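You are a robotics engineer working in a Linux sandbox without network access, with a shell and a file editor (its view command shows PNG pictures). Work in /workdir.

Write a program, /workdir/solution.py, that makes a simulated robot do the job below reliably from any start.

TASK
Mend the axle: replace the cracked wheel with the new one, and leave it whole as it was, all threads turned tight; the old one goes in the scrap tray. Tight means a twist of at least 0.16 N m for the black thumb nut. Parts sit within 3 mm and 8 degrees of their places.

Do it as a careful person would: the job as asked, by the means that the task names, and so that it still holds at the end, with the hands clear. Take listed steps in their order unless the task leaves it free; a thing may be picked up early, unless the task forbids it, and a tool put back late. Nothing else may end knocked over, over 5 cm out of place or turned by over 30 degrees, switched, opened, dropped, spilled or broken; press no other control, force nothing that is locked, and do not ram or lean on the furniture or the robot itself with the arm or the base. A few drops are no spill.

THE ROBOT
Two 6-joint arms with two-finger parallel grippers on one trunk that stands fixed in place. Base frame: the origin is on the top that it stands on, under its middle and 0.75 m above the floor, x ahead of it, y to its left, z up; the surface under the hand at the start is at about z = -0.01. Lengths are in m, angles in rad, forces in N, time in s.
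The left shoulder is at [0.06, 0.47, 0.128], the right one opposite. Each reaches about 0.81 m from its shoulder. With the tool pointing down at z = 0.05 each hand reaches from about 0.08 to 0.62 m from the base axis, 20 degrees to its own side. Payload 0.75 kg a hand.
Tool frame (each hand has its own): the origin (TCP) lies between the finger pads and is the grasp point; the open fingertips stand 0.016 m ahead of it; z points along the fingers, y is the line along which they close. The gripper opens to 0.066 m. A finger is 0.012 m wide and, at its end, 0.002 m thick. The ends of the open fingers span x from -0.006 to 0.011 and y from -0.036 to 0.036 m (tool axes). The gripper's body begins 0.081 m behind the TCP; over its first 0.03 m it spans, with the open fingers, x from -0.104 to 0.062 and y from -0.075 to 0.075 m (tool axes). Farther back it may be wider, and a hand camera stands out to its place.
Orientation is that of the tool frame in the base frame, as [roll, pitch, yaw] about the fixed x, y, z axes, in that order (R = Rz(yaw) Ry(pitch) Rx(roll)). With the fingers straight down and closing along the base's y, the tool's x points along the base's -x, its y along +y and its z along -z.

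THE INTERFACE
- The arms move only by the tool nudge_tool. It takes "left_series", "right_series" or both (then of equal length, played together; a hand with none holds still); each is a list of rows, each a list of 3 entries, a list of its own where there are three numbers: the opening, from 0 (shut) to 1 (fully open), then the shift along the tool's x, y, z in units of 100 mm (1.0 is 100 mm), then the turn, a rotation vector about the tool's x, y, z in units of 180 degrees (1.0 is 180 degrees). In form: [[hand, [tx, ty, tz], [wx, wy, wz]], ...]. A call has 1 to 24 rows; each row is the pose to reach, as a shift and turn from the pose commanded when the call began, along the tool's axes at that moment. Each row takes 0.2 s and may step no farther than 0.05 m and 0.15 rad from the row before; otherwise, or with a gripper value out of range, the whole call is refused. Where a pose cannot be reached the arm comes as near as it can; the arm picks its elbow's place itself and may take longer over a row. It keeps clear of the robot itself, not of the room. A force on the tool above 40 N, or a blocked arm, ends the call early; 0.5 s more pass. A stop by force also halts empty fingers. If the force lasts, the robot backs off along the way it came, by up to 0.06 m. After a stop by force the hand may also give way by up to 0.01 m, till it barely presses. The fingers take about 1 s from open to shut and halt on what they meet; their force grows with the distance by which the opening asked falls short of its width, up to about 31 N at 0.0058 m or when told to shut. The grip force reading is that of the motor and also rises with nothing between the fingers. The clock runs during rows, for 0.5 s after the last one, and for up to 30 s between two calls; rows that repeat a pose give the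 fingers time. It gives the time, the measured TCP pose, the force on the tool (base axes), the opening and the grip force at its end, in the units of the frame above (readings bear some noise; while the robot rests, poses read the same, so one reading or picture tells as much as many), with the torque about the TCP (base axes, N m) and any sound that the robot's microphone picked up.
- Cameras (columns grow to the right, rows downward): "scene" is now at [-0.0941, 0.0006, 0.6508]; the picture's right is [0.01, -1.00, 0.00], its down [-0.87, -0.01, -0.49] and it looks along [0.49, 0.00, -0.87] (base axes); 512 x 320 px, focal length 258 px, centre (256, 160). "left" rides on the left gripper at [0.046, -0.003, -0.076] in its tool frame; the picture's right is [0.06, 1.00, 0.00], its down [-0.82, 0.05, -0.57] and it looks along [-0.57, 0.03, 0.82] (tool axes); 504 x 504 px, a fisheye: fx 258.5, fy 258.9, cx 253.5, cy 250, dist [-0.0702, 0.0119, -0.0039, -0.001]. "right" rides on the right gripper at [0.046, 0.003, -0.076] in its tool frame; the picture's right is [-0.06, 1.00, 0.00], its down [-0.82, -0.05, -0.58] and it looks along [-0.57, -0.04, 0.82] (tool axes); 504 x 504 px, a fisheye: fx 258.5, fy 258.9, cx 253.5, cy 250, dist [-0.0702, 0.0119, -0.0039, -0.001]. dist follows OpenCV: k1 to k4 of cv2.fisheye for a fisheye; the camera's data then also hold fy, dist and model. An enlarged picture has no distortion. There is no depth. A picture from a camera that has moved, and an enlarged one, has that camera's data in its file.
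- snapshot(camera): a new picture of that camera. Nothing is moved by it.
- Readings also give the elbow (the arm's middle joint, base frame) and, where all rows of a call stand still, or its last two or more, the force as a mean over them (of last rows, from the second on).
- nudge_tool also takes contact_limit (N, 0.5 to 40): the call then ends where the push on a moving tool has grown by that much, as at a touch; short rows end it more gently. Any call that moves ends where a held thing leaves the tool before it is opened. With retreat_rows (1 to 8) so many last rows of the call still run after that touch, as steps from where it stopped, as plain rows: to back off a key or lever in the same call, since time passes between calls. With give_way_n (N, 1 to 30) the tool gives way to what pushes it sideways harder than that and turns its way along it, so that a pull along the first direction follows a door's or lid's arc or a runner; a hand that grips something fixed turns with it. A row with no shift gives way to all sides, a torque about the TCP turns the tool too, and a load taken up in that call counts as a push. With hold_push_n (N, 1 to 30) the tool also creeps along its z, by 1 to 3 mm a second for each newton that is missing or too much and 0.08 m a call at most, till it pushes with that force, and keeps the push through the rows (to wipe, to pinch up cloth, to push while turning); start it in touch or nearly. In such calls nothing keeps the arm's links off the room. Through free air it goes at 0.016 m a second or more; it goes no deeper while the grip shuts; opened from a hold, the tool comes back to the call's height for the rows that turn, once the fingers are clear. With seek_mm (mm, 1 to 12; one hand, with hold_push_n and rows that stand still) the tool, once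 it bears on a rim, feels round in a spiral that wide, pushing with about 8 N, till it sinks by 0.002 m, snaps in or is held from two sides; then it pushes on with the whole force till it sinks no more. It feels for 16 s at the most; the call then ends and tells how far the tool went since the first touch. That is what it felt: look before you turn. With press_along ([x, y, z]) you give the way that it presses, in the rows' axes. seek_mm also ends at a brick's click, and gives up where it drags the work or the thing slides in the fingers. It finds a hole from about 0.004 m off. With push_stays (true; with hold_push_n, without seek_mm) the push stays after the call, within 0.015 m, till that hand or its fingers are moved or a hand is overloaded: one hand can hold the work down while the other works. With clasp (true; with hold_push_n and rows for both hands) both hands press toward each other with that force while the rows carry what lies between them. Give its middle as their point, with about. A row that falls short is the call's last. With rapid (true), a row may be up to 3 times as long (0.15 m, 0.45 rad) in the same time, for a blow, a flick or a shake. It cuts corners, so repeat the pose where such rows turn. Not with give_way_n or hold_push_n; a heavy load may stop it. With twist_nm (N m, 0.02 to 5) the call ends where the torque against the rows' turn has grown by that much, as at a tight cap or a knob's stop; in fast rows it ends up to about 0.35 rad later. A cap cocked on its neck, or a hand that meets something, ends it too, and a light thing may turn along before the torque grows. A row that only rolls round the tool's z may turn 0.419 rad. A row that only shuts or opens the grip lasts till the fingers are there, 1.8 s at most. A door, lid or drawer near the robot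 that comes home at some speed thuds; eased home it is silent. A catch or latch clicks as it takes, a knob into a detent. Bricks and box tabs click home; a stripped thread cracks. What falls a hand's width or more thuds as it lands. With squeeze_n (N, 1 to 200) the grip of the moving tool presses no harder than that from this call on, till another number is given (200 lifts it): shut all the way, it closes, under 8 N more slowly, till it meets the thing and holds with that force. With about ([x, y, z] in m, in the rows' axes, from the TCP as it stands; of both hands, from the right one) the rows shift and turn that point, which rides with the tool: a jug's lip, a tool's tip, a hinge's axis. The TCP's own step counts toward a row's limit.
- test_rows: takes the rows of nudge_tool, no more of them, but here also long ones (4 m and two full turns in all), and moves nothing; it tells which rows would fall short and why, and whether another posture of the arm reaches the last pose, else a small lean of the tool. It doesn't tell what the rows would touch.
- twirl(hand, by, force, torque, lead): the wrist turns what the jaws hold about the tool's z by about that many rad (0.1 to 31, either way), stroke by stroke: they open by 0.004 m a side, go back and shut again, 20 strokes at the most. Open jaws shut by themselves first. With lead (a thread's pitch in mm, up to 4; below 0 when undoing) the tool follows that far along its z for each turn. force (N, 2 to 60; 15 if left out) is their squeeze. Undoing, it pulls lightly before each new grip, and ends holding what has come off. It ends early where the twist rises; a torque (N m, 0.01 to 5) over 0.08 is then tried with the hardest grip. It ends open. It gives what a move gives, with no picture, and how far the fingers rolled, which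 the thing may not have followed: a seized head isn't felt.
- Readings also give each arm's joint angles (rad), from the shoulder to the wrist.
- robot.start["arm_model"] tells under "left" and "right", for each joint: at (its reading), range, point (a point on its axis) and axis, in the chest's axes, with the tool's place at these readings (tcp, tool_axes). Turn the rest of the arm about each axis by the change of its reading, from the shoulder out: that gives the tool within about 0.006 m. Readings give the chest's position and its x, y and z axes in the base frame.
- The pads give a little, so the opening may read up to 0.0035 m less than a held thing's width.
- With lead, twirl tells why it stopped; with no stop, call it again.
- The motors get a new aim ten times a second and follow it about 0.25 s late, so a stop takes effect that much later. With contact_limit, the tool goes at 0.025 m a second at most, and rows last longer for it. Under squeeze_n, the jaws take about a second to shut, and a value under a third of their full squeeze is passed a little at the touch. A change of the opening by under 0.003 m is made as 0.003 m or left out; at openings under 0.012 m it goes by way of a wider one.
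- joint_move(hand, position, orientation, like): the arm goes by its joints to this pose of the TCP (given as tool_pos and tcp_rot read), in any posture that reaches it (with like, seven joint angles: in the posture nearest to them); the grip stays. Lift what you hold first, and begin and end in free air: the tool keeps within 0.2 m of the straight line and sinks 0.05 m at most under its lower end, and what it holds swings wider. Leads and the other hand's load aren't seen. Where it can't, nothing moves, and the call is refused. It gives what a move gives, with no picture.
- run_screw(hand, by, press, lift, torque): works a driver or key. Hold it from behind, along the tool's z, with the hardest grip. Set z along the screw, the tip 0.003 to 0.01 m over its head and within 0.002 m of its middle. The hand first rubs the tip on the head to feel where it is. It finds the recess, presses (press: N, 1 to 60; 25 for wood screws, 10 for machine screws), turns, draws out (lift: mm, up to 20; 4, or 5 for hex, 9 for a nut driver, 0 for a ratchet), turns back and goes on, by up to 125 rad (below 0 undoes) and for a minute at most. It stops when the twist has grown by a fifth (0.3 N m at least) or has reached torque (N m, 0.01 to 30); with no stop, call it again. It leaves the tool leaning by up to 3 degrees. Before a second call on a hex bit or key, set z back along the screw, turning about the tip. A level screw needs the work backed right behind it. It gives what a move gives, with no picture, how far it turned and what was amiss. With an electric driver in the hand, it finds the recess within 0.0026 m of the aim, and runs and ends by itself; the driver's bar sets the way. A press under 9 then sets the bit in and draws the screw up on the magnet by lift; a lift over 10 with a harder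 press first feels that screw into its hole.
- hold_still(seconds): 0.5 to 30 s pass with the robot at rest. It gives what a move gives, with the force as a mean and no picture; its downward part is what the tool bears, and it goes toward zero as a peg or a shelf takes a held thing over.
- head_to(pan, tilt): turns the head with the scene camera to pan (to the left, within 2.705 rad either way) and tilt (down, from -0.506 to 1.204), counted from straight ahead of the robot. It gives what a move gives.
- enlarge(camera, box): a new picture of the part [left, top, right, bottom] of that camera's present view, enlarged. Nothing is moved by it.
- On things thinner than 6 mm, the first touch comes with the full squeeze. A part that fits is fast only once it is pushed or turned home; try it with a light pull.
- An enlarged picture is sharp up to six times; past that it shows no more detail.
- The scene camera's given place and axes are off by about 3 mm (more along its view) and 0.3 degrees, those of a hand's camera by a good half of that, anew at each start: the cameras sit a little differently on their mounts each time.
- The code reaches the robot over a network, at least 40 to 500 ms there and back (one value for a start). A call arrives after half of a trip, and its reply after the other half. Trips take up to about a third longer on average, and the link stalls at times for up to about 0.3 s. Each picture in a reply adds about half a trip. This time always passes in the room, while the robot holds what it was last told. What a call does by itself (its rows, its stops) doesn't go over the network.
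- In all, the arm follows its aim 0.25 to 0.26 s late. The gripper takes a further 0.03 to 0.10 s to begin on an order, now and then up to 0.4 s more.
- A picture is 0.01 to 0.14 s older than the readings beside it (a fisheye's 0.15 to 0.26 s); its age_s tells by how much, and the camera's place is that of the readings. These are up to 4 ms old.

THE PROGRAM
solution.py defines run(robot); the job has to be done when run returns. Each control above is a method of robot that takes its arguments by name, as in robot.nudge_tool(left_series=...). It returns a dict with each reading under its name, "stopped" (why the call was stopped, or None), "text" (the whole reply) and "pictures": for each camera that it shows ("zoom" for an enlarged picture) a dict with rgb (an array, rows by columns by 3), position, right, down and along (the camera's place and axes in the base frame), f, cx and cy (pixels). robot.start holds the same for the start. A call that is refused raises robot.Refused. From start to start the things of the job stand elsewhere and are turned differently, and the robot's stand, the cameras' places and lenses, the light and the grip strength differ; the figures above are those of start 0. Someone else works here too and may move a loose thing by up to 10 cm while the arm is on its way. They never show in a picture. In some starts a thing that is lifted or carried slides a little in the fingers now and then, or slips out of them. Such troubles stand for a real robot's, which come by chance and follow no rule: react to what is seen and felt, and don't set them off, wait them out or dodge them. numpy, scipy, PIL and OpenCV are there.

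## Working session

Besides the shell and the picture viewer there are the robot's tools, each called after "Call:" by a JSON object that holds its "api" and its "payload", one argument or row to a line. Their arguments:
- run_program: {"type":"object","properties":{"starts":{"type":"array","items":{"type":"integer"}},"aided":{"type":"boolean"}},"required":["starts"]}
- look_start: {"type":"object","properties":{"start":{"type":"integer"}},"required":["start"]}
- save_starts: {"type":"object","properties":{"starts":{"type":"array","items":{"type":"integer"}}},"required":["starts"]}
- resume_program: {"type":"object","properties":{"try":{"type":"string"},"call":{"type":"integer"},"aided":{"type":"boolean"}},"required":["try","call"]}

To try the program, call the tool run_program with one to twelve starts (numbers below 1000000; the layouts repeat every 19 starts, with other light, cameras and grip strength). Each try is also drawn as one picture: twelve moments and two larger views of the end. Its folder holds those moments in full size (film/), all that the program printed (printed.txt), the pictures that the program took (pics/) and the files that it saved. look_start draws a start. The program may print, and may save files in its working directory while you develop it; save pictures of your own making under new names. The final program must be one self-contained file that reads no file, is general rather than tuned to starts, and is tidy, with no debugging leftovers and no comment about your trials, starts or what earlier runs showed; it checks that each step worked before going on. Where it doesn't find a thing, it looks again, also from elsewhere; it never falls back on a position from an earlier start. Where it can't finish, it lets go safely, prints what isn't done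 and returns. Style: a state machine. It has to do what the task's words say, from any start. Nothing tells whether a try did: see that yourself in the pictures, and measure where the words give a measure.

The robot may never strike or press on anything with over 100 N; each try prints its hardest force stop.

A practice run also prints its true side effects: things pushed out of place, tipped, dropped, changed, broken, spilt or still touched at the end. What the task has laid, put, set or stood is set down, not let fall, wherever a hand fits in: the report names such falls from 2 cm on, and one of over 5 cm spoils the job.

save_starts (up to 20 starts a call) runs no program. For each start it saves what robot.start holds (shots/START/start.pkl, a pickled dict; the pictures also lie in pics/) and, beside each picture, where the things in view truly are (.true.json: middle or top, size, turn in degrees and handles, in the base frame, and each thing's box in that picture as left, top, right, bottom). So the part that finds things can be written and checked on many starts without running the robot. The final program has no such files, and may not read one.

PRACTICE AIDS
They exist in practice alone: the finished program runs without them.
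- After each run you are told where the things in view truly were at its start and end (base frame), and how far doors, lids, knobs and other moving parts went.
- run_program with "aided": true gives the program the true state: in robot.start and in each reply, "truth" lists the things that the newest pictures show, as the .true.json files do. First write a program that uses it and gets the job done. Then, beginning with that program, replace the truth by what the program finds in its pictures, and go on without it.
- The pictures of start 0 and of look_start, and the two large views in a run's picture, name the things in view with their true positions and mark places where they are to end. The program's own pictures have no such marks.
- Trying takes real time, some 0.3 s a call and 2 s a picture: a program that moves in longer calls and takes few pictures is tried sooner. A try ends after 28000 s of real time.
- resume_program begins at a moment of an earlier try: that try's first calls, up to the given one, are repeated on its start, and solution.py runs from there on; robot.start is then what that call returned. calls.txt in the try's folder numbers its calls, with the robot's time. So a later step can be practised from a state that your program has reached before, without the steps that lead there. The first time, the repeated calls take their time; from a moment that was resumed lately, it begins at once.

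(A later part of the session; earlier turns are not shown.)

```bash
cd /workdir && python3 -c "
import pickle, numpy as np, cv2, json
ims=[]
for s in [10,5,17]:
    d=pickle.load(open(f'shots/{s}/start.pkl','rb'))
    ims.append(np.vstack([d['pictures'][c]['rgb'][::-1,::-1,::-1] for c in ['left','right']]))
cv2.imwrite('view/a.png',np.hstack(ims))
"
```

```text
(no output)
```

View /workdir/view/a.png

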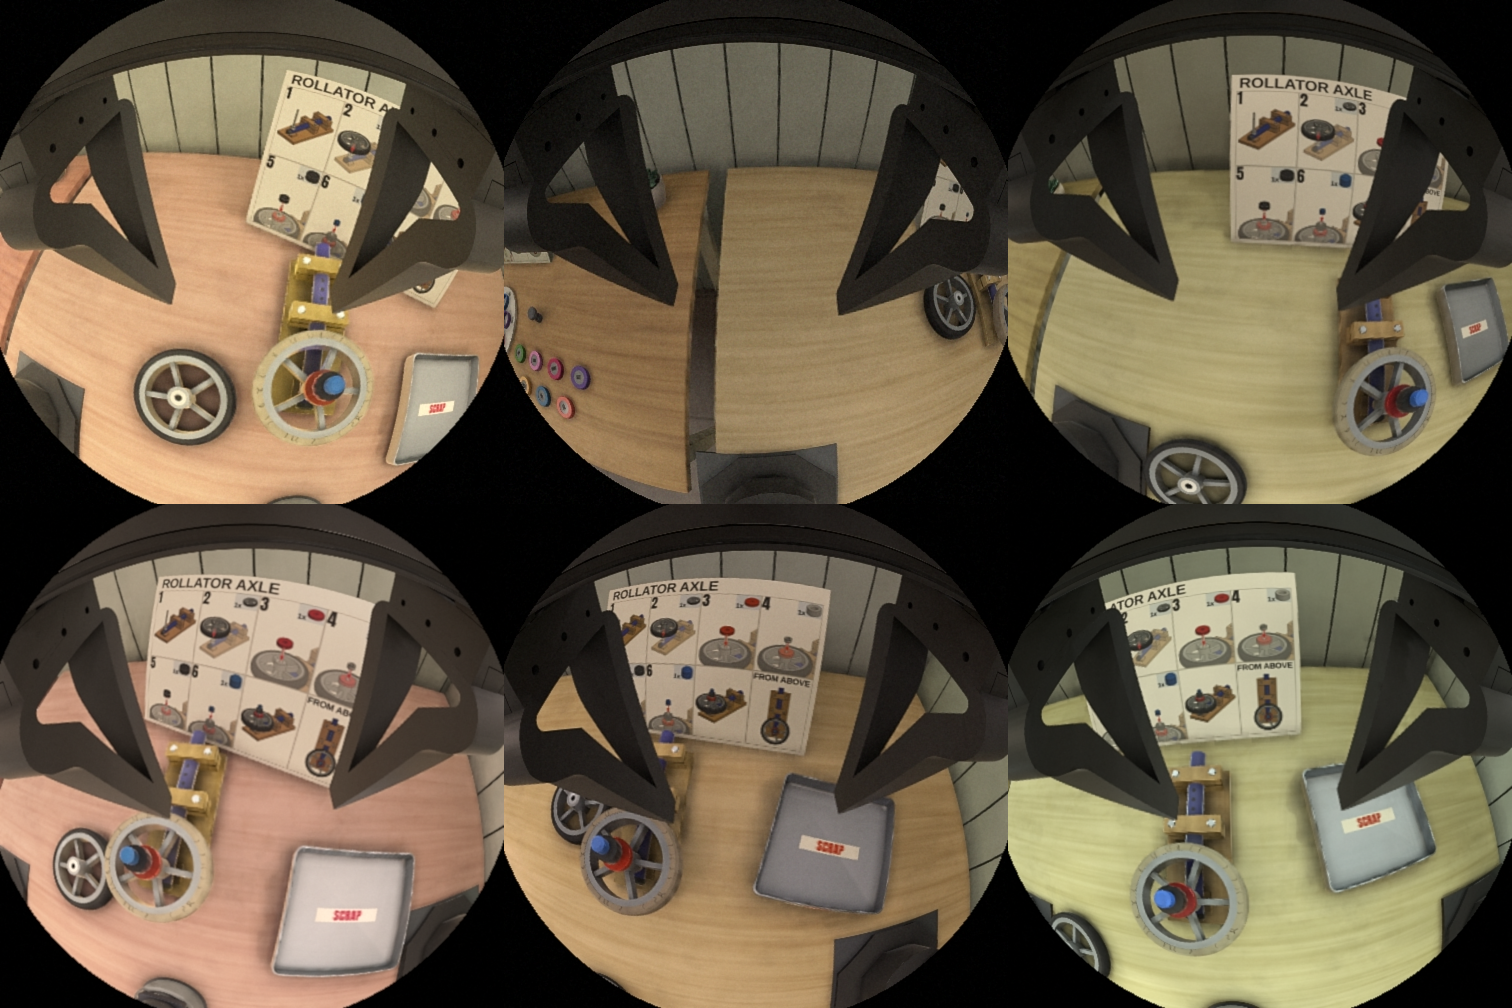

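Call:
{"api": "save_starts", "payload": {
  "starts": [19,20,29,48,67,24,36]
}}

```text
shots/19: start.pkl, pics/000_scene.true.json, pics/000_right.true.json, pics/000_left.true.json
shots/20: start.pkl, pics/000_scene.true.json, pics/000_right.true.json, pics/000_left.true.json
shots/29: start.pkl, pics/000_scene.true.json, pics/000_right.true.json, pics/000_left.true.json
shots/48: start.pkl, pics/000_scene.true.json, pics/000_right.true.json, pics/000_left.true.json
shots/67: start.pkl, pics/000_scene.true.json, pics/000_right.true.json, pics/000_left.true.json
shots/24: start.pkl, pics/000_scene.true.json, pics/000_right.true.json, pics/000_left.true.json
shots/36: start.pkl, pics/000_scene.true.json, pics/000_right.true.json, pics/000_left.true.json
```

```bash
cd /workdir && python3 -c "
import pickle, numpy as np, cv2, json
for s in [0,19,1,20,10,29,48,67,5,24,17,36]:
    d=pickle.load(open(f'shots/{s}/start.pkl','rb'))
    print(s, d['left_tool_pos'], d['right_tool_pos'], d.get('head pan, tilt'), d['pictures']['scene']['position'], d['pictures']['scene']['f'], d['pictures']['left']['f'])
    seen={}
    for c in ['scene','left','right']:
        t=json.load(open(f'shots/{s}/pics/000_{c}.true.json'))
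        for th in t['things']:
            if 'centre' in th: seen[th['name']]=th
    for n,th in seen.items():
        if n in('new wheel','cracked wheel','scrap tray'): print('   ',n,th['centre'],th['size'],th['yaw'],th['foot_top_z'])
"
```

```text
0 [0.2773, 0.0807, 0.2931] [0.2616, -0.1221, 0.2932] [0.009, 1.058] [-9.410e-02  6.000e-04  6.508e-01] 258.1 258.5
    new wheel [0.363, 0.14, 0.011] [0.151, 0.151, 0.042] 133.0 [-0.01, 0.032]
    cracked wheel [0.267, -0.027, 0.071] [0.151, 0.151, 0.042] -98.0 [0.05, 0.092]
    scrap tray [0.233, -0.217, 0.006] [0.2, 0.2, 0.032] -116.0 [-0.01, 0.022]
19 [0.2808, 0.0669, 0.2949] [0.3066, -0.1763, 0.3293] [-0.281, 0.904] [-0.0876 -0.0208  0.6618] 214.1 258.5
    new wheel [0.363, 0.14, 0.013] [0.151, 0.151, 0.042] 133.0 [-0.008, 0.034]
    cracked wheel [0.267, -0.027, 0.073] [0.151, 0.151, 0.042] -98.0 [0.052, 0.094]
    scrap tray [0.233, -0.217, 0.008] [0.2, 0.2, 0.032] -116.0 [-0.008, 0.024]
1 [0.3025, 0.1843, 0.301] [0.2837, -0.0557, 0.3001] [0.175, 1.129] [-0.0999  0.0106  0.6463] 249.8 258.5
    new wheel [0.122, 0.295, 0.018] [0.151, 0.151, 0.042] 64.0 [-0.003, 0.039]
    cracked wheel [0.189, 0.013, 0.078] [0.151, 0.151, 0.042] -78.0 [0.057, 0.099]
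    scrap tray [0.195, -0.204, 0.013] [0.2, 0.2, 0.032] -100.0 [-0.003, 0.029]
20 [0.3067, 0.1775, 0.3033] [0.2814, -0.0665, 0.3026] [0.209, 1.152] [-0.1015  0.0124  0.6444] 204.4 258.5
    new wheel [0.122, 0.295, 0.02] [0.151, 0.151, 0.042] 64.0 [-0.001, 0.041]
    cracked wheel [0.189, 0.013, 0.08] [0.151, 0.151, 0.042] -78.0 [0.059, 0.101]
    scrap tray [0.195, -0.204, 0.015] [0.2, 0.2, 0.032] -100.0 [-0.001, 0.031]
10 [0.274, 0.0938, 0.3015] [0.2644, -0.1164, 0.3013] None [-0.2867  5.2849  1.6061] 439.6 258.5
    new wheel [0.21, 0.181, 0.019] [0.151, 0.151, 0.042] -47.0 [-0.002, 0.04]
    cracked wheel [0.242, 0.011, 0.079] [0.151, 0.151, 0.042] -95.0 [0.058, 0.1]
    scrap tray [0.182, -0.256, 0.014] [0.2, 0.2, 0.032] -98.0 [-0.002, 0.03]
29 [0.2675, 0.1109, 0.2949] [0.3077, -0.1756, 0.3209] None [-0.4086  5.4536  1.5576] 439.6 258.5
    new wheel [0.21, 0.181, 0.012] [0.151, 0.151, 0.042] -47.0 [-0.009, 0.033]
    cracked wheel [0.242, 0.011, 0.072] [0.151, 0.151, 0.042] -95.0 [0.051, 0.093]
    scrap tray [0.182, -0.256, 0.007] [0.2, 0.2, 0.032] -98.0 [-0.009, 0.023]
48 [0.2799, 0.074, 0.3006] [0.2556, -0.1351, 0.3008] [0.024, 1.072] [-0.0949  0.0016  0.65  ] 242.1 258.5
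    new wheel [0.21, 0.181, 0.018] [0.151, 0.151, 0.042] -47.0 [-0.003, 0.039]
    cracked wheel [0.242, 0.011, 0.078] [0.151, 0.151, 0.042] -95.0 [0.057, 0.099]
    scrap tray [0.182, -0.256, 0.013] [0.2, 0.2, 0.032] -98.0 [-0.003, 0.029]
67 [0.2745, 0.0922, 0.2966] [0.2592, -0.1279, 0.2966] [0.049, 1.082] [-0.0958  0.0031  0.6492] 240.0 258.5
    new wheel [0.21, 0.181, 0.014] [0.151, 0.151, 0.042] -47.0 [-0.007, 0.035]
    cracked wheel [0.242, 0.011, 0.074] [0.151, 0.151, 0.042] -95.0 [0.053, 0.095]
    scrap tray [0.182, -0.256, 0.009] [0.2, 0.2, 0.032] -98.0 [-0.007, 0.025]
5 [0.3004, 0.4691, 0.3236] [0.2716, -0.2273, 0.3034] [-0.503, 1.114] [-0.1056 -0.0299  0.6472] 224.6 258.5
    new wheel [0.365, 0.075, 0.02] [0.151, 0.151, 0.042] -80.0 [-0.001, 0.041]
    cracked wheel [0.274, -0.076, 0.08] [0.151, 0.151, 0.042] -92.0 [0.059, 0.101]
    scrap tray [0.32, -0.361, 0.015] [0.2, 0.2, 0.032] -106.0 [-0.001, 0.031]
24 [0.3, 0.4695, 0.3236] [0.279, -0.2179, 0.3021] [-0.443, 0.86] [-0.0899 -0.0333  0.6651] 235.7 258.5
    new wheel [0.365, 0.075, 0.018] [0.151, 0.151, 0.042] -80.0 [-0.003, 0.039]
    cracked wheel [0.274, -0.076, 0.078] [0.151, 0.151, 0.042] -92.0 [0.057, 0.099]
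    scrap tray [0.32, -0.361, 0.013] [0.2, 0.2, 0.032] -106.0 [-0.003, 0.029]
17 [0.2881, 0.2064, 0.2965] [0.2826, -0.0545, 0.2955] [0.213, 1.103] [-0.0985  0.0133  0.648 ] 234.6 258.5
    new wheel [0.093, 0.284, 0.013] [0.151, 0.151, 0.042] -79.0 [-0.008, 0.034]
    cracked wheel [0.236, 0.04, 0.073] [0.151, 0.151, 0.042] -90.0 [0.052, 0.094]
    scrap tray [0.345, -0.234, 0.008] [0.2, 0.2, 0.032] -84.0 [-0.008, 0.024]
36 [0.2863, 0.2089, 0.2965] [0.2733, -0.091, 0.2953] [0.349, 0.99] [-0.094   0.024   0.6555] 221.0 258.5
    new wheel [0.093, 0.284, 0.013] [0.151, 0.151, 0.042] -79.0 [-0.008, 0.034]
    cracked wheel [0.236, 0.04, 0.073] [0.151, 0.151, 0.042] -90.0 [0.052, 0.094]
    scrap tray [0.345, -0.234, 0.008] [0.2, 0.2, 0.032] -84.0 [-0.008, 0.024]
```

```bash
cd /workdir && mkdir -p dev && cat > dev/base.py <<'EOF'
import pickle, time
import numpy as np, cv2
from scipy.spatial.transform import Rotation as Rot

DOWN = np.diag([-1., 1., -1.])
def Rz(a): return Rot.from_euler('z', a).as_matrix()
def rv(v): return Rot.from_rotvec(v).as_matrix()

class Dev:
    def __init__(s, robot):
        s.r = robot; s.last = robot.start; s.log = []; s.open = {'left': 1., 'right': 1.}
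        s.rec('start', {}, robot.start)
    def rec(s, name, kw, rep):
        s.log.append((name, kw, rep))
        if 'left_tool_pos' in rep: s.last = rep
    def call(s, name, **kw):
        rep = getattr(s.r, name)(**kw); s.rec(name, kw, rep); return rep
    def pose(s, h):
        return np.array(s.last[h + '_tool_pos']), Rot.from_euler('xyz', s.last[h + '_tcp_rot']).as_matrix()
    def show(s, h, tag=''):
        l = s.last
        print(f"[{len(s.log)-1}] {tag} t={l['clock']} p={l[h+'_tool_pos']} r={l[h+'_tcp_rot']} F={l[h+'_ft_force']} M={l[h+'_moment']} w={l[h+'_gripper_width']} gf={l[h+'_finger_force']} stop={l['stopped']}")
    def rel(s, h, dp=(0,0,0), dw=(0,0,0), op=None, step=0.03, astep=0.12, hold=0, **kw):
        p, R = s.pose(h)
        t = R.T @ np.array(dp, float); w = R.T @ np.array(dw, float)
        if op is not None: s.open[h] = op
        n = max(1, int(np.ceil(np.linalg.norm(t) / step)), int(np.ceil(np.linalg.norm(w) / astep)))
        m = min(n, 24 - hold)
        rows = [[s.open[h], list(t * (i + 1) / n * 10), list(w * (i + 1) / n / np.pi)] for i in range(m)]
        rows += [rows[-1]] * hold
        rep = s.call('nudge_tool', **{h + '_series': rows}, **kw)
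        if m < n and not rep['stopped']:
            return s.rel(h, np.array(dp) * (1 - m / n), np.array(dw) * (1 - m / n), None, step, astep, hold, **kw)
        return rep
    def goto(s, h, pt, Rt=None, it=1, **kw):
        for _ in range(it):
            p, R = s.pose(h)
            dw = np.zeros(3) if Rt is None else Rot.from_matrix(Rt @ R.T).as_rotvec()
            rep = s.rel(h, np.array(pt) - p, dw, **kw)
        return rep
    def snap(s, c): return s.call('snapshot', camera=c)
    def save(s):
        pickle.dump(s.log, open('log.pkl', 'wb'))

def truth(rep):
    t = rep.get('truth'); out = {}
    if isinstance(t, dict): t = t.get('things', [])
    for th in t or []:
        if 'centre' in th: out[th['name']] = th
    return out
EOF
cat > dev/e1.py <<'EOF'
def run(robot):
    d = Dev(robot)
    try:
        print(robot.start.get('truth'))
        T = truth(robot.start)
        c = np.array(T['blue axle cap']['centre'])
        r = d.call('enlarge', camera='left', box=[110, 250, 390, 450]); print(r['text'], r.keys())
        print({k: v for k, v in r['pictures']['zoom'].items() if k != 'rgb'}, r['pictures']['zoom']['rgb'].shape)
        r = d.goto('left', [0.28, 0.33, 0.28], DOWN); print(r['text'], r.keys(), r['pictures'].keys())
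        h = 'right'
        for dz in [0.12, 0.06, 0.035]:
            d.goto(h, c + [0, 0, dz], DOWN); d.show(h)
            d.goto(h, c + [0, 0, dz], DOWN); d.show(h)
            r = d.snap(h); print(r['text'], r.keys())
        r = d.call('enlarge', camera=h, box=[170, 80, 340, 250])
        for yaw in [0.8, 1.57, 2.6, -0.8]:
            d.goto(h, c + [0, 0, 0.05], Rz(yaw) @ DOWN); d.show(h)
            d.goto(h, c + [0, 0, 0.05], Rz(yaw) @ DOWN); d.show(h); print(d.last[h + '_joint angles'])
            d.snap(h)
        d.goto(h, c + [-0.02, -0.14, 0.0], Rz(1.4) @ DOWN); d.show(h)
        d.snap(h)
        r = d.call('enlarge', camera=h, box=[150, 220, 350, 420])
    finally:
        d.save()
EOF
cat dev/base.py dev/e1.py > solution.py
```

```text
(no output)
```

Call:
{"api": "run_program", "payload": {
  "starts": [0],
  "aided": true
}}

```text
start 0: the program ran to its end; ended at 28 s after 27 calls; force stops 0; side effects: none; picture: runs/004_start0/film.png
truly, at the start (base frame, m): new wheel middle [0.363, 0.14, 0.011], turned 133.0 degrees; red dust shield middle [0.267, -0.027, 0.097], turned -98.0 degrees; black thumb nut middle [0.267, -0.027, 0.119], turned -98.0 degrees; blue axle cap middle [0.267, -0.027, 0.139], turned -98.0 degrees; cracked wheel middle [0.267, -0.027, 0.071], turned -98.0 degrees; scrap tray top [0.233, -0.217, -0.006], turned -116.0 degrees; scrap tray middle [0.233, -0.217, 0.006], turned -116.0 degrees; wheel leaflet middle [0.631, 0.058, 0.123], turned -89.0 degrees
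truly, at the end (base frame, m): new wheel middle [0.363, 0.14, 0.011], turned 133.0 degrees; red dust shield middle [0.267, -0.027, 0.097], turned -98.0 degrees; steel spacer middle [0.267, -0.027, 0.106], turned -98.0 degrees; black thumb nut middle [0.267, -0.027, 0.119], turned -98.0 degrees; blue axle cap middle [0.267, -0.027, 0.139], turned -98.0 degrees; cracked wheel middle [0.267, -0.027, 0.071], turned -98.0 degrees; scrap tray top [0.233, -0.217, -0.006], turned -116.0 degrees; scrap tray middle [0.233, -0.217, 0.006], turned -116.0 degrees; wheel leaflet middle [0.631, 0.058, 0.123], turned -89.0 degrees
llow a turn about the tool's z of", 'chest position', 'chest axes', 'head pan, tilt', 'truth', 'pictures']) dict_keys([])
[3]  t=3.9 p=[0.2662, -0.0291, 0.2605] r=[-3.138, 0.002, -3.142] F=[-3.5, -9.8, -5.9] M=[0.04, 0.01, 0.07] w=0.066 gf=0.0 stop=None
[4]  t=4.7 p=[0.2679, -0.0251, 0.2597] r=[3.14, 0.003, -3.141] F=[-4.2, -9.8, -6.8] M=[0.06, -0.1, 0.03] w=0.066 gf=0.1 stop=None
taken dict_keys(['stopped', 'text', 'taken', 'truth', 'pictures'])
[6]  t=6.0 p=[0.268, -0.0247, 0.1887] r=[-3.131, -0.003, -3.14] F=[4.9, 9.8, 2.7] M=[-0.05, -0.03, -0.01] w=0.066 gf=0.1 stop=None
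[7]  t=6.8 p=[0.266, -0.0279, 0.1967] r=[-3.136, -0.002, -3.14] F=[1.2, 4.5, -0.8] M=[0.04, -0.08, -0.08] w=0.066 gf=0.2 stop=None
taken dict_keys(['stopped', 'text', 'taken', 'truth', 'pictures'])
[9]  t=7.8 p=[0.2669, -0.0249, 0.1775] r=[3.138, 0.002, 3.142] F=[4.2, 10.0, 2.8] M=[-0.04, -0.02, 0.08] w=0.066 gf=0.1 stop=None
[10]  t=8.6 p=[0.2665, -0.0261, 0.1733] r=[3.136, 0.003, 3.142] F=[4.5, 9.2, 2.4] M=[-0.09, -0.03, 0.04] w=0.066 gf=0.0 stop=None
taken dict_keys(['stopped', 'text', 'taken', 'truth', 'pictures'])
[13]  t=10.8 p=[0.2653, -0.0301, 0.1911] r=[3.138, -0.01, -2.351] F=[-2.7, -4.1, -4.1] M=[0.03, -0.05, -0.06] w=0.066 gf=0.1 stop=None
[14]  t=11.7 p=[0.2681, -0.0279, 0.196] r=[3.14, 0.009, -2.343] F=[-4.4, -7.2, -3.7] M=[-0.02, 0.06, -0.06] w=0.066 gf=0.1 stop=None
[1.131, 0.466, 0.0, 1.016, 0.0, 1.651, 0.332]
[16]  t=13.8 p=[0.2694, -0.0257, 0.1919] r=[-3.134, 0.014, -1.574] F=[0.6, 2.5, 2.7] M=[-0.06, 0.08, -0.04] w=0.066 gf=0.1 stop=None
[17]  t=14.6 p=[0.268, -0.0278, 0.1882] r=[-3.14, 0.002, -1.572] F=[2.1, 1.6, 2.8] M=[-0.06, 0.03, 0.0] w=0.066 gf=0.1 stop=None
[1.131, 0.469, 0.0, 1.037, 0.0, 1.634, -0.438]
[19]  t=17.1 p=[0.2669, -0.0293, 0.1867] r=[3.131, -0.002, -0.548] F=[-3.0, -8.1, -1.4] M=[0.09, -0.02, -0.11] w=0.066 gf=0.2 stop=None
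[20]  t=18.0 p=[0.2674, -0.0266, 0.1877] r=[3.138, 0.003, -0.538] F=[-1.8, -4.6, -2.3] M=[-0.05, -0.02, -0.08] w=0.066 gf=0.0 stop=None
[1.133, 0.478, 0.0, 1.026, 0.003, 1.642, -1.473]
[22]  t=21.5 p=[0.2667, -0.0247, 0.1888] r=[-3.142, -0.003, 1.049] F=[0.5, 1.1, 0.8] M=[0.08, -0.02, -0.07] w=0.066 gf=0.0 stop=None
[23]  t=22.3 p=[0.2659, -0.0247, 0.1886] r=[-3.142, 0.0, 1.051] F=[-1.0, -2.4, -0.4] M=[0.06, -0.01, -0.01] w=0.066 gf=0.1 stop=None
[1.138, 0.478, 0.0, 1.021, -0.002, 1.641, -3.056]
[25]  t=27.8 p=[0.2459, -0.1647, 0.1381] r=[3.141, -0.002, -1.717] F=[2.8, 5.8, 0.5] M=[-0.05, -0.01, 0.08] w=0.066 gf=0.1 stop=None
```

```bash
cd /workdir; ls -R runs/004_start0; head -c 6000 runs/004_start0/printed.txt; cat runs/004_start0/calls.txt | cut -c1-200
```

```text
runs/004_start0:
calls.txt
film
film.png
log.pkl
pics
printed.txt
solution.py

runs/004_start0/film:
00_0s.png
01_6s.png
02_6s.png
03_12s.png
04_12s.png
05_17s.png
06_17s.png
07_22s.png
08_22s.png
09_28s.png
10_28s.png
11_28s.png

runs/004_start0/pics:
000_left.json
000_left.png
000_right.json
000_right.png
000_scene.json
000_scene.png
001_zoom.json
001_zoom.png
005_right.json
005_right.png
009_right.json
009_right.png
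012_right.json
012_right.png
013_zoom.json
013_zoom.png
017_right.json
017_right.png
020_right.json
020_right.png
024_right.json
024_right.png
028_right.json
028_right.png
031_right.json
031_right.png
032_zoom.json
032_zoom.png
[{'name': 'new wheel', 'centre': [0.363, 0.14, 0.011], 'size': [0.151, 0.151, 0.042], 'yaw': 133.0, 'tilt': 0, 'foot_top_z': [-0.01, 0.032]}, {'name': 'red dust shield', 'centre': [0.267, -0.027, 0.097], 'size': [0.042, 0.042, 0.009], 'yaw': -98.0, 'tilt': 0, 'foot_top_z': [0.092, 0.101]}, {'name': 'black thumb nut', 'centre': [0.267, -0.027, 0.119], 'size': [0.032, 0.032, 0.014], 'yaw': -98.0, 'tilt': 0, 'foot_top_z': [0.112, 0.126]}, {'name': 'blue axle cap', 'centre': [0.267, -0.027, 0.139], 'size': [0.018, 0.018, 0.015], 'yaw': -98.0, 'tilt': 0, 'foot_top_z': [0.131, 0.146]}, {'name': 'cracked wheel', 'centre': [0.267, -0.027, 0.071], 'size': [0.151, 0.151, 0.042], 'yaw': -98.0, 'tilt': 0, 'foot_top_z': [0.05, 0.092]}, {'name': 'scrap tray', 'top': [0.233, -0.217, -0.006], 'size': [0.19, 0.19], 'yaw': -116.0}, {'name': 'scrap tray', 'centre': [0.233, -0.217, 0.006], 'size': [0.2, 0.2, 0.032], 'yaw': -116.0, 'tilt': 0, 'foot_top_z': [-0.01, 0.022]}, {'name': 'wheel leaflet', 'centre': [0.631, 0.058, 0.123], 'size': [0.42, 0.193, 0.265], 'yaw': -89.0, 'tilt': 0, 'foot_top_z': [-0.01, 0.255]}]
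1.07 times; it has an f, cx and cy of its own dict_keys(['stopped', 'text', '1.07 times; it has an f, cx and cy of its own', 'truth', 'pictures'])
{'position': array([0.2322, 0.0772, 0.3703]), 'right': array([-0.0528,  0.9984,  0.0203]), 'down': array([0.8245, 0.0321, 0.5651]), 'along': array([ 0.5636,  0.0466, -0.8248]), 'f': 276.5, 'cx': 261.4, 'cy': 69.8, 'age_s': 0.225} (504, 504, 3)
clock: 2.5
left_tool_pos: [0.2795, 0.3297, 0.2781]
left_tcp_rot: [-3.136, -0.002, -3.142]
left_ft_force: [3.2, -2.7, 3.0]
left_moment: [0.08, 0.03, 0.05]
left_gripper_width: 0.066
left_finger_force: 0.1
left_joint angles: [0.565, -0.314, 0.0, 1.73, 0.005, 1.724, 0.565]
left_elbow: [0.0299, 0.4889, 0.432]
right_tool_pos: [0.2614, -0.1225, 0.2932]
right_tcp_rot: [-3.119, -0.014, -3.135]
right_ft_force: [-0.7, 0.1, -0.9]
right_moment: [0.06, -0.08, 0.02]
right_gripper_width: 0.066
right_finger_force: 0.0
right_joint angles: [1.045, 0.202, 0.0, 1.087, 0.002, 1.878, 1.038]
right_elbow: [0.1191, -0.3669, 0.41]
left joints allow a turn about the tool's z of: [3.491, -2.443]
chest position: [0.0, -0.0002, 0.128]
chest axes: [[1.0, 0.0, 0.0], [0.0, 1.0, 0.0], [0.0, 0.0, 1.0]]
head pan, tilt: [0.009, 1.058] dict_keys(['stopped', 'text', 'clock', 'left_tool_pos', 'left_tcp_rot', 'left_ft_force', 'left_moment', 'left_gripper_width', 'left_finger_force', 'left_joint angles', 'left_elbow', 'right_tool_pos', 'right_tcp_rot', 'right_ft_force', 'right_moment', 'right_gripper_width', 'right_finger_force', 'right_joint angles', 'right_elbow', "left joints allow a turn about the tool's z of", 'chest position', 'chest axes', 'head pan, tilt', 'truth', 'pictures']) dict_keys([])
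[3]  t=3.9 p=[0.2662, -0.0291, 0.2605] r=[-3.138, 0.002, -3.142] F=[-3.5, -9.8, -5.9] M=[0.04, 0.01, 0.07] w=0.066 gf=0.0 stop=None
[4]  t=4.7 p=[0.2679, -0.0251, 0.2597] r=[3.14, 0.003, -3.141] F=[-4.2, -9.8, -6.8] M=[0.06, -0.1, 0.03] w=0.066 gf=0.1 stop=None
taken dict_keys(['stopped', 'text', 'taken', 'truth', 'pictures'])
[6]  t=6.0 p=[0.268, -0.0247, 0.1887] r=[-3.131, -0.003, -3.14] F=[4.9, 9.8, 2.7] M=[-0.05, -0.03, -0.01] w=0.066 gf=0.1 stop=None
[7]  t=6.8 p=[0.266, -0.0279, 0.1967] r=[-3.136, -0.002, -3.14] F=[1.2, 4.5, -0.8] M=[0.04, -0.08, -0.08] w=0.066 gf=0.2 stop=None
taken dict_keys(['stopped', 'text', 'taken', 'truth', 'pictures'])
[9]  t=7.8 p=[0.2669, -0.0249, 0.1775] r=[3.138, 0.002, 3.142] F=[4.2, 10.0, 2.8] M=[-0.04, -0.02, 0.08] w=0.066 gf=0.1 stop=None
[10]  t=8.6 p=[0.2665, -0.0261, 0.1733] r=[3.136, 0.003, 3.142] F=[4.5, 9.2, 2.4] M=[-0.09, -0.03, 0.04] w=0.066 gf=0.0 stop=None
taken dict_keys(['stopped', 'text', 'taken', 'truth', 'pictures'])
[13]  t=10.8 p=[0.2653, -0.0301, 0.1911] r=[3.138, -0.01, -2.351] F=[-2.7, -4.1, -4.1] M=[0.03, -0.05, -0.06] w=0.066 gf=0.1 stop=None
[14]  t=11.7 p=[0.2681, -0.0279, 0.196] r=[3.14, 0.009, -2.343] F=[-4.4, -7.2, -3.7] M=[-0.02, 0.06, -0.06] w=0.066 gf=0.1 stop=None
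[1.131, 0.466, 0.0, 1.016, 0.0, 1.651, 0.332]
[16]  t=13.8 p=[0.2694, -0.0257, 0.1919] r=[-3.134, 0.014, -1.574] F=[0.6, 2.5, 2.7] M=[-0.06, 0.08, -0.04] w=0.066 gf=0.1 stop=None
[17]  t=14.6 p=[0.268, -0.0278, 0.1882] r=[-3.14, 0.002, -1.572] F=[2.1, 1.6, 2.8] M=[-0.06, 0.03, 0.0] w=0.066 gf=0.1 stop=None
[1.131, 0.469, 0.0, 1.037, 0.0, 1.634, -0.438]
[19]  t=17.1 p=[0.2669, -0.0293, 0.1867] r=[3.131, -0.002, -0.548] F=[-3.0, -8.1, -1.4] M=[0.09, -0.02, -0.11] w=0.066 gf=0.2 stop=None
[20]  t=18.0 p=[0.2674, -0.0266, 0.1877] r=[3.138, 0.003, -0.538] F=[-1.8, -4.6, -2.3] M=[-0.05, -0.02, -0.08] w=0.066 gf=0.0 stop=None
[1.133, 0.478, 0.0, 1.026, 0.003, 1.642, -1.473]
[22]  t=21.5 p=[0.2667, -0.0247, 0.1888] r=[-3.142, -0.003, 1.049] F=[0.5, 1.1, 0.8] M=[0.08, -0.02, -0.07] w=0.066 gf=0.0 stop=None
[23]  t=22.3 p=[0.2659, -0.0247, 0.1886] r=[-3.142, 0.0, 1.051] F=[-1.0, -2.4, -0.4] M=[0.06, -0.01, -0.01] w=0.066 gf=0.1 stop=None
[1.138, 0.478, 0.0, 1.021, -0.002, 1.641, -3.056]
[25]  t=27.8 p=[0.2459, -0.1647, 0.1381] r=[3.141, -0.002, -1.717] F=[2.8, 5.8, 0.5] M=[-0.05, -0.01, 0.08] w=0.066 gf=0.1 stop=None
1 0.1 s enlarge
2 2.5 s nudge_tool
3 3.9 s nudge_tool
4 4.7 s nudge_tool
5 4.8 s snapshot
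6 6.0 s nudge_tool
7 6.8 s nudge_tool
8 6.9 s snapshot
9 7.8 s nudge_tool
10 8.6 s nudge_tool
11 8.7 s snapshot
12 8.8 s enlarge
13 10.8 s nudge_tool
14 11.7 s nudge_tool
15 11.8 s snapshot
16 13.8 s nudge_tool
17 14.6 s nudge_tool
18 14.7 s snapshot
19 17.1 s nudge_tool
20 18.0 s nudge_tool
21 18.0 s snapshot
22 21.5 s nudge_tool
23 22.3 s nudge_tool
24 22.4 s snapshot
25 27.8 s nudge_tool
26 27.9 s snapshot
27 28.0 s enlarge
```

View /workdir/runs/004_start0/film.png

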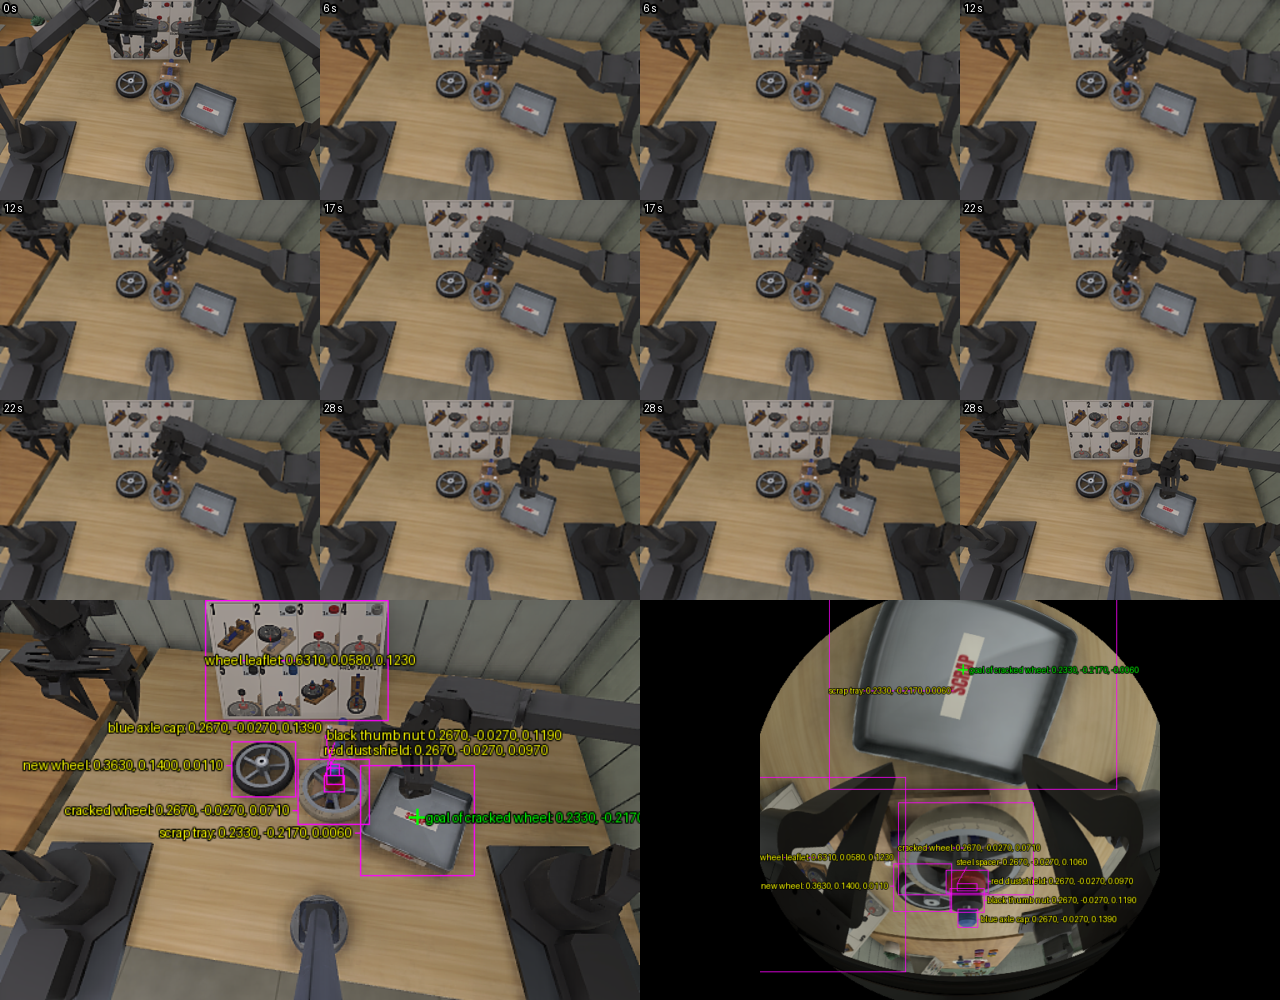

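```bash
cd /workdir && cat > dev/mont.py <<'EOF'
import sys, cv2, numpy as np, glob, os
def mont(ims, out, cols=3, labels=None):
    H=max(i.shape[0] for i in ims); W=max(i.shape[1] for i in ims)
    t=[]
    for k,i in enumerate(ims):
        c=np.zeros((H,W,3),np.uint8); c[:i.shape[0],:i.shape[1]]=i if i.ndim==3 else i[:,:,None]
        if labels: cv2.putText(c,str(labels[k]),(4,18),0,0.55,(0,255,255),1,cv2.LINE_AA)
        t.append(c)
    while len(t)%cols: t.append(t[0]*0)
    cv2.imwrite(out,np.vstack([np.hstack(t[i:i+cols]) for i in range(0,len(t),cols)]))
if __name__=='__main__':
    fs=sys.argv[2:]
    ims=[cv2.imread(f) for f in fs]
    ims=[i[::-1,::-1] if i.shape[0]==504 else i for i in ims]
    mont(ims,'view/a.png',int(sys.argv[1]),[os.path.basename(f) for f in fs])
EOF
cd /workdir; P=runs/004_start0/pics; python3 dev/mont.py 3 $P/001_zoom.png $P/005_right.png $P/012_right.png $P/013_zoom.png $P/020_right.png $P/032_zoom.png
```

```text
(no output)
```

View /workdir/view/a.png

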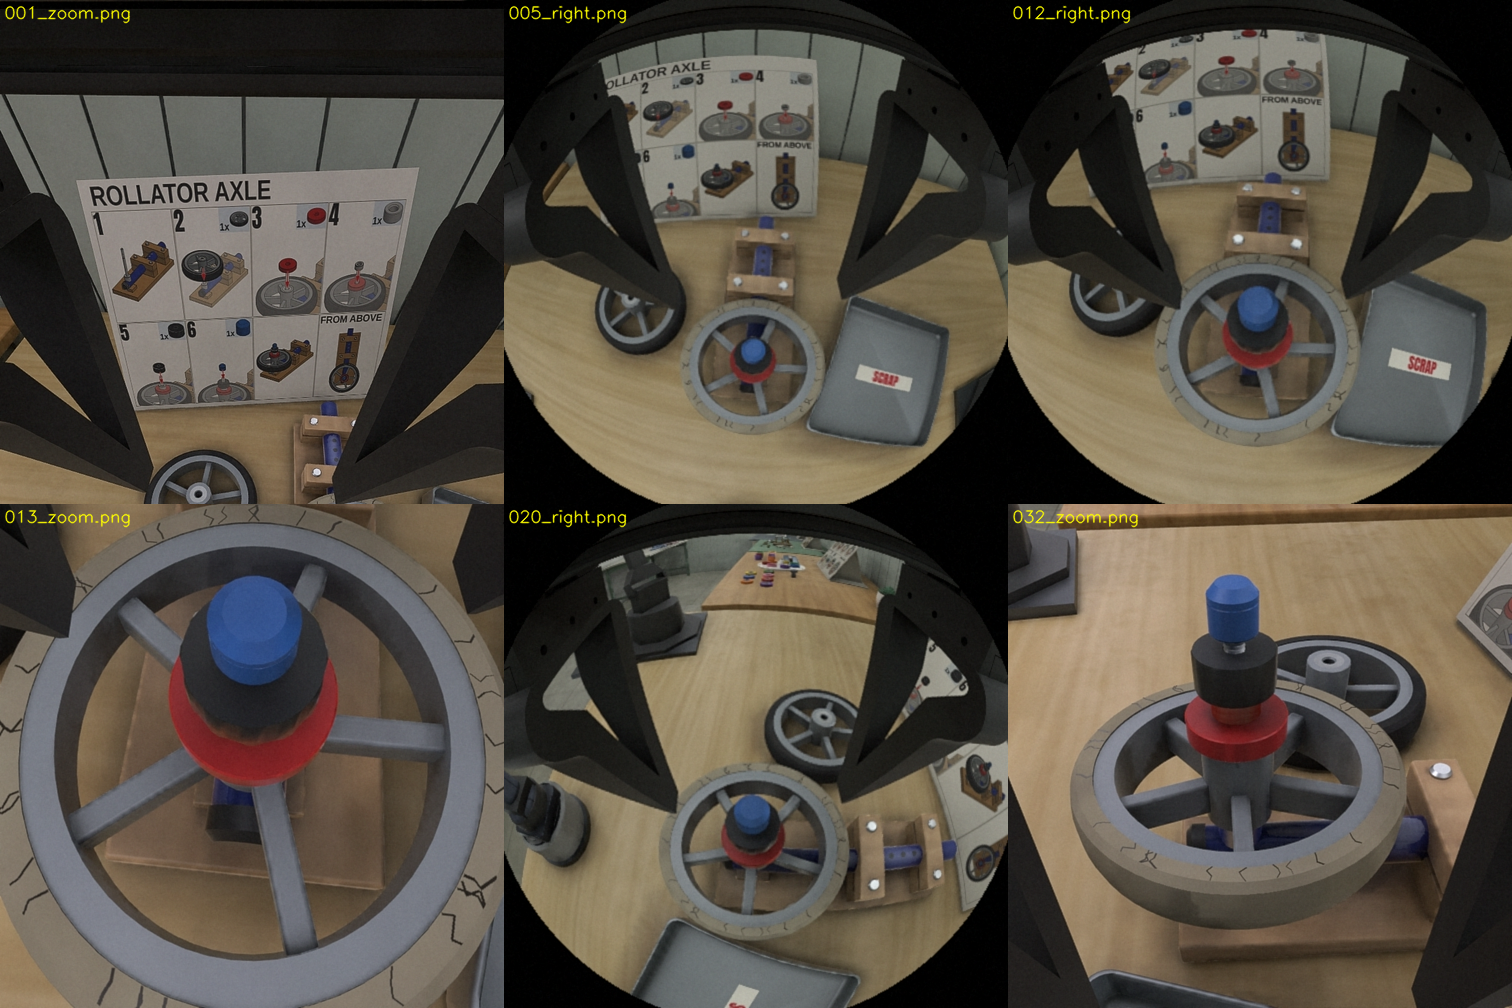

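```bash
cd /workdir && cat > dev/base.py <<'EOF'
import pickle, time
import numpy as np, cv2
from scipy.spatial.transform import Rotation as Rot
np.set_printoptions(precision=2, suppress=True, linewidth=200)
DOWN = np.diag([-1., 1., -1.])
def Rz(a): return Rot.from_euler('z', a).as_matrix()
def rv(v): return Rot.from_rotvec(v).as_matrix()
def logm(R): return Rot.from_matrix(R).as_rotvec()

class Dev:
    def __init__(s, robot):
        s.r = robot; s.last = robot.start; s.log = []; s.open = {'left': 1., 'right': 1.}
        s.cmd = {h: s.pose(h) for h in s.open}
        s.rec('start', {}, robot.start)
    def rec(s, name, kw, rep):
        if 'left_tool_pos' in rep: s.last = rep
        s.log.append((name, kw, rep, dict(s.cmd), s.last))
    def call(s, name, **kw):
        rep = getattr(s.r, name)(**kw); s.rec(name, kw, rep); return rep
    def pose(s, h):
        return np.array(s.last[h + '_tool_pos']), Rot.from_euler('xyz', s.last[h + '_tcp_rot']).as_matrix()
    def show(s, h, tag=''):
        l = s.last; p, R = s.pose(h); pc, Rc = s.cmd[h]
        print(f"[{len(s.log)-1}] {tag} t={l['clock']} p={p*1e3} e={(p-pc)*1e3} er={np.degrees(logm(R@Rc.T))} F={l[h+'_ft_force']} M={l[h+'_moment']} w={l[h+'_gripper_width']} gf={l[h+'_finger_force']} {l['stopped'] or ''}")
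    def path(s, h, poses, **kw):
        p, R = s.cmd[h]
        rows = [[s.open[h], [float(x) for x in R.T @ (q - p) * 10], [float(x) for x in logm(R.T @ Q) / np.pi]] for q, Q in poses]
        s.cmd[h] = poses[-1]
        return s.call('nudge_tool', **{h + '_series': rows}, **kw)
    def goto(s, h, pt, Rt=None, op=None, step=0.02, astep=0.09, hold=0, nmin=1, ease=True, **kw):
        p, R = s.cmd[h]
        if op is not None: s.open[h] = op
        t = np.array(pt, float) - p; w = np.zeros(3) if Rt is None else logm(Rt @ R.T)
        n = max(nmin, int(np.ceil(np.linalg.norm(t) / step)), int(np.ceil(np.linalg.norm(w) / astep)))
        u = np.arange(1, n + 1) / n
        if ease: u = u * u * (3 - 2 * u)
        poses = [(p + t * a, rv(w * a) @ R) for a in list(u) + [1.] * hold]
        for i in range(0, len(poses), 24):
            rep = s.path(h, poses[i:i + 24], **kw)
            if rep['stopped']:
                s.cmd[h] = s.pose(h); break
        return rep
    def rel(s, h, dp=(0, 0, 0), dw=(0, 0, 0), **kw):
        p, R = s.cmd[h]
        return s.goto(h, p + np.array(dp), rv(dw) @ R, **kw)
    def snap(s, c): return s.call('snapshot', camera=c)
    def save(s):
        pickle.dump(s.log, open('log.pkl', 'wb'))

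def truth(rep):
    t = rep.get('truth'); out = {}
    for th in t or []:
        if 'centre' in th: out[th['name']] = th
    return out
EOF
cat > dev/e2.py <<'EOF'
def run(robot):
    d = Dev(robot)
    try:
        T = truth(robot.start)
        c = np.array(T['blue axle cap']['centre'])
        d.goto('left', [0.28, 0.36, 0.28], DOWN)
        h = 'right'
        d.goto(h, c + [0, 0, 0.06], DOWN, nmin=10); d.show(h)
        for i in range(3):
            d.call('hold_still', seconds=1); d.show(h, 'hold')
        for ax in range(3):
            for sg in [1, -1]:
                for k in range(6):
                    v = np.zeros(3); v[ax] = sg * 0.001
                    d.rel(h, v); d.show(h, f'step {ax} {sg}')
        for n in [2, 5, 10, 20]:
            for sg in [1, -1]:
                d.rel(h, [0, 0, 0.05 * sg], nmin=n, step=1); d.show(h, f'z50 n={n} {sg}')
                d.call('hold_still', seconds=2); d.show(h, 'hold')
        for ax in range(2):
            for sg in [1, -1]:
                v = np.zeros(3); v[ax] = sg * 0.04
                d.rel(h, v, nmin=8); d.show(h, f'40 {ax} {sg}')
                d.rel(h, hold=5); d.show(h, 'rows hold')
    finally:
        d.save()
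EOF
cat dev/base.py dev/e2.py > solution.py
```

```text
(no output)
```

Call:
{"api": "run_program", "payload": {
  "starts": [0],
  "aided": true
}}

```text
start 0: the program ran to its end; ended at 96 s after 65 calls; force stops 0; side effects: none; picture: runs/005_start0/film.png
truly, at the start (base frame, m): new wheel middle [0.363, 0.14, 0.011], turned 133.0 degrees; red dust shield middle [0.267, -0.027, 0.097], turned -98.0 degrees; black thumb nut middle [0.267, -0.027, 0.119], turned -98.0 degrees; blue axle cap middle [0.267, -0.027, 0.139], turned -98.0 degrees; cracked wheel middle [0.267, -0.027, 0.071], turned -98.0 degrees; scrap tray top [0.233, -0.217, -0.006], turned -116.0 degrees; scrap tray middle [0.233, -0.217, 0.006], turned -116.0 degrees; wheel leaflet middle [0.631, 0.058, 0.123], turned -89.0 degrees
truly, at the end (base frame, m): new wheel middle [0.363, 0.14, 0.011], turned 133.0 degrees; red dust shield middle [0.267, -0.027, 0.097], turned -98.0 degrees; black thumb nut middle [0.267, -0.027, 0.119], turned -98.0 degrees; blue axle cap middle [0.267, -0.027, 0.139], turned -98.0 degrees; cracked wheel middle [0.267, -0.027, 0.071], turned -98.0 degrees; scrap tray top [0.233, -0.217, -0.006], turned -116.0 degrees; scrap tray middle [0.233, -0.217, 0.006], turned -116.0 degrees; wheel leaflet middle [0.631, 0.058, 0.123], turned -89.0 degrees
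] er=[-0.89  0.29 -0.03] F=[4.4, 9.7, 2.8] M=[-0.04, 0.04, -0.08] w=0.066 gf=0.1 
[49] hold t=55.3 p=[268.5 -24.6 191.3] e=[ 1.5  2.4 -7.7] er=[-0.89  0.29 -0.03] F=[4.5, 10.2, 3.6] M=[-0.06, 0.03, -0.07] w=0.066 gf=0.0 
[50] z50 n=10 1 t=57.9 p=[266.8 -28.4 249.3] e=[-0.2 -1.4  0.3] er=[-0.32 -0.    0.03] F=[-4.6, -10.7, -5.8] M=[0.05, -0.02, -0.01] w=0.066 gf=0.1 
[51] hold t=60.5 p=[266.8 -28.4 249.3] e=[-0.2 -1.4  0.3] er=[-0.32 -0.    0.03] F=[-4.0, -10.9, -5.2] M=[0.08, -0.01, -0.03] w=0.066 gf=0.1 
[52] z50 n=10 -1 t=63.1 p=[268.1 -25.6 191.2] e=[ 1.1  1.4 -7.8] er=[-0.89  0.29 -0.02] F=[5.3, 10.0, 2.6] M=[-0.07, -0.01, 0.02] w=0.066 gf=0.0 
[53] hold t=65.7 p=[268.1 -25.6 191.2] e=[ 1.1  1.4 -7.8] er=[-0.89  0.29 -0.02] F=[5.2, 9.3, 2.4] M=[-0.06, 0.0, 0.01] w=0.066 gf=0.0 
[54] z50 n=20 1 t=70.3 p=[266.8 -28.3 249. ] e=[-0.2 -1.3  0. ] er=[-0.32  0.11 -0.03] F=[-4.2, -11.2, -4.7] M=[0.05, -0.01, 0.04] w=0.066 gf=0.2 
[55] hold t=72.9 p=[266.8 -28.3 249. ] e=[-0.2 -1.3  0. ] er=[-0.32  0.11 -0.03] F=[-4.6, -10.0, -5.9] M=[0.07, -0.01, 0.02] w=0.066 gf=0.1 
[56] z50 n=20 -1 t=77.5 p=[268.2 -25.1 191.4] e=[ 1.2  1.9 -7.6] er=[-0.89  0.29  0.04] F=[5.5, 9.7, 2.5] M=[-0.1, 0.01, 0.0] w=0.066 gf=0.0 
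[57] hold t=80.1 p=[268.2 -25.1 191.4] e=[ 1.2  1.9 -7.6] er=[-0.89  0.29  0.04] F=[4.8, 9.3, 2.9] M=[-0.06, 0.03, 0.0] w=0.066 gf=0.0 
[58] 40 0 1 t=82.3 p=[305.1 -26.  199.7] e=[-1.9  1.   0.7] er=[-0.32  0.11  0.03] F=[-5.7, -8.6, -4.4] M=[0.0, -0.04, -0.07] w=0.066 gf=0.0 
[59] rows hold t=84.1 p=[305.1 -26.  199.7] e=[-1.9  1.   0.7] er=[-0.32  0.11  0.03] F=[-5.2, -8.8, -3.6] M=[0.03, -0.09, -0.06] w=0.066 gf=0.1 
[60] 40 0 -1 t=86.3 p=[271.1 -26.2 192. ] e=[ 4.1  0.8 -7. ] er=[-0.89  0.29 -0.02] F=[4.5, 9.3, 2.9] M=[-0.06, 0.01, 0.04] w=0.066 gf=0.0 
[61] rows hold t=88.1 p=[271.1 -26.2 192. ] e=[ 4.1  0.8 -7. ] er=[-0.89  0.29 -0.02] F=[5.0, 10.0, 3.2] M=[-0.05, 0.03, 0.09] w=0.066 gf=0.1 
[62] 40 1 1 t=90.3 p=[270.2  10.8 198.8] e=[ 3.2 -2.2 -0.2] er=[-0.32  0.11  0.03] F=[-3.9, -11.1, -4.0] M=[0.09, -0.02, 0.09] w=0.066 gf=0.0 
[63] rows hold t=92.1 p=[270.2  10.8 198.8] e=[ 3.2 -2.2 -0.2] er=[-0.32  0.11  0.03] F=[-3.9, -9.9, -3.5] M=[-0.02, 0.04, 0.1] w=0.066 gf=0.1 
[64] 40 1 -1 t=94.3 p=[266.  -22.1 191.6] e=[-1.   4.9 -7.4] er=[-0.89  0.29  0.09] F=[4.3, 9.8, 2.3] M=[-0.06, 0.04, -0.08] w=0.066 gf=0.1 
[65] rows hold t=96.1 p=[266.  -22.1 191.6] e=[-1.   4.9 -7.4] er=[-0.89  0.29  0.09] F=[4.2, 9.7, 2.6] M=[-0.07, 0.0, -0.03] w=0.066 gf=0.1
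```

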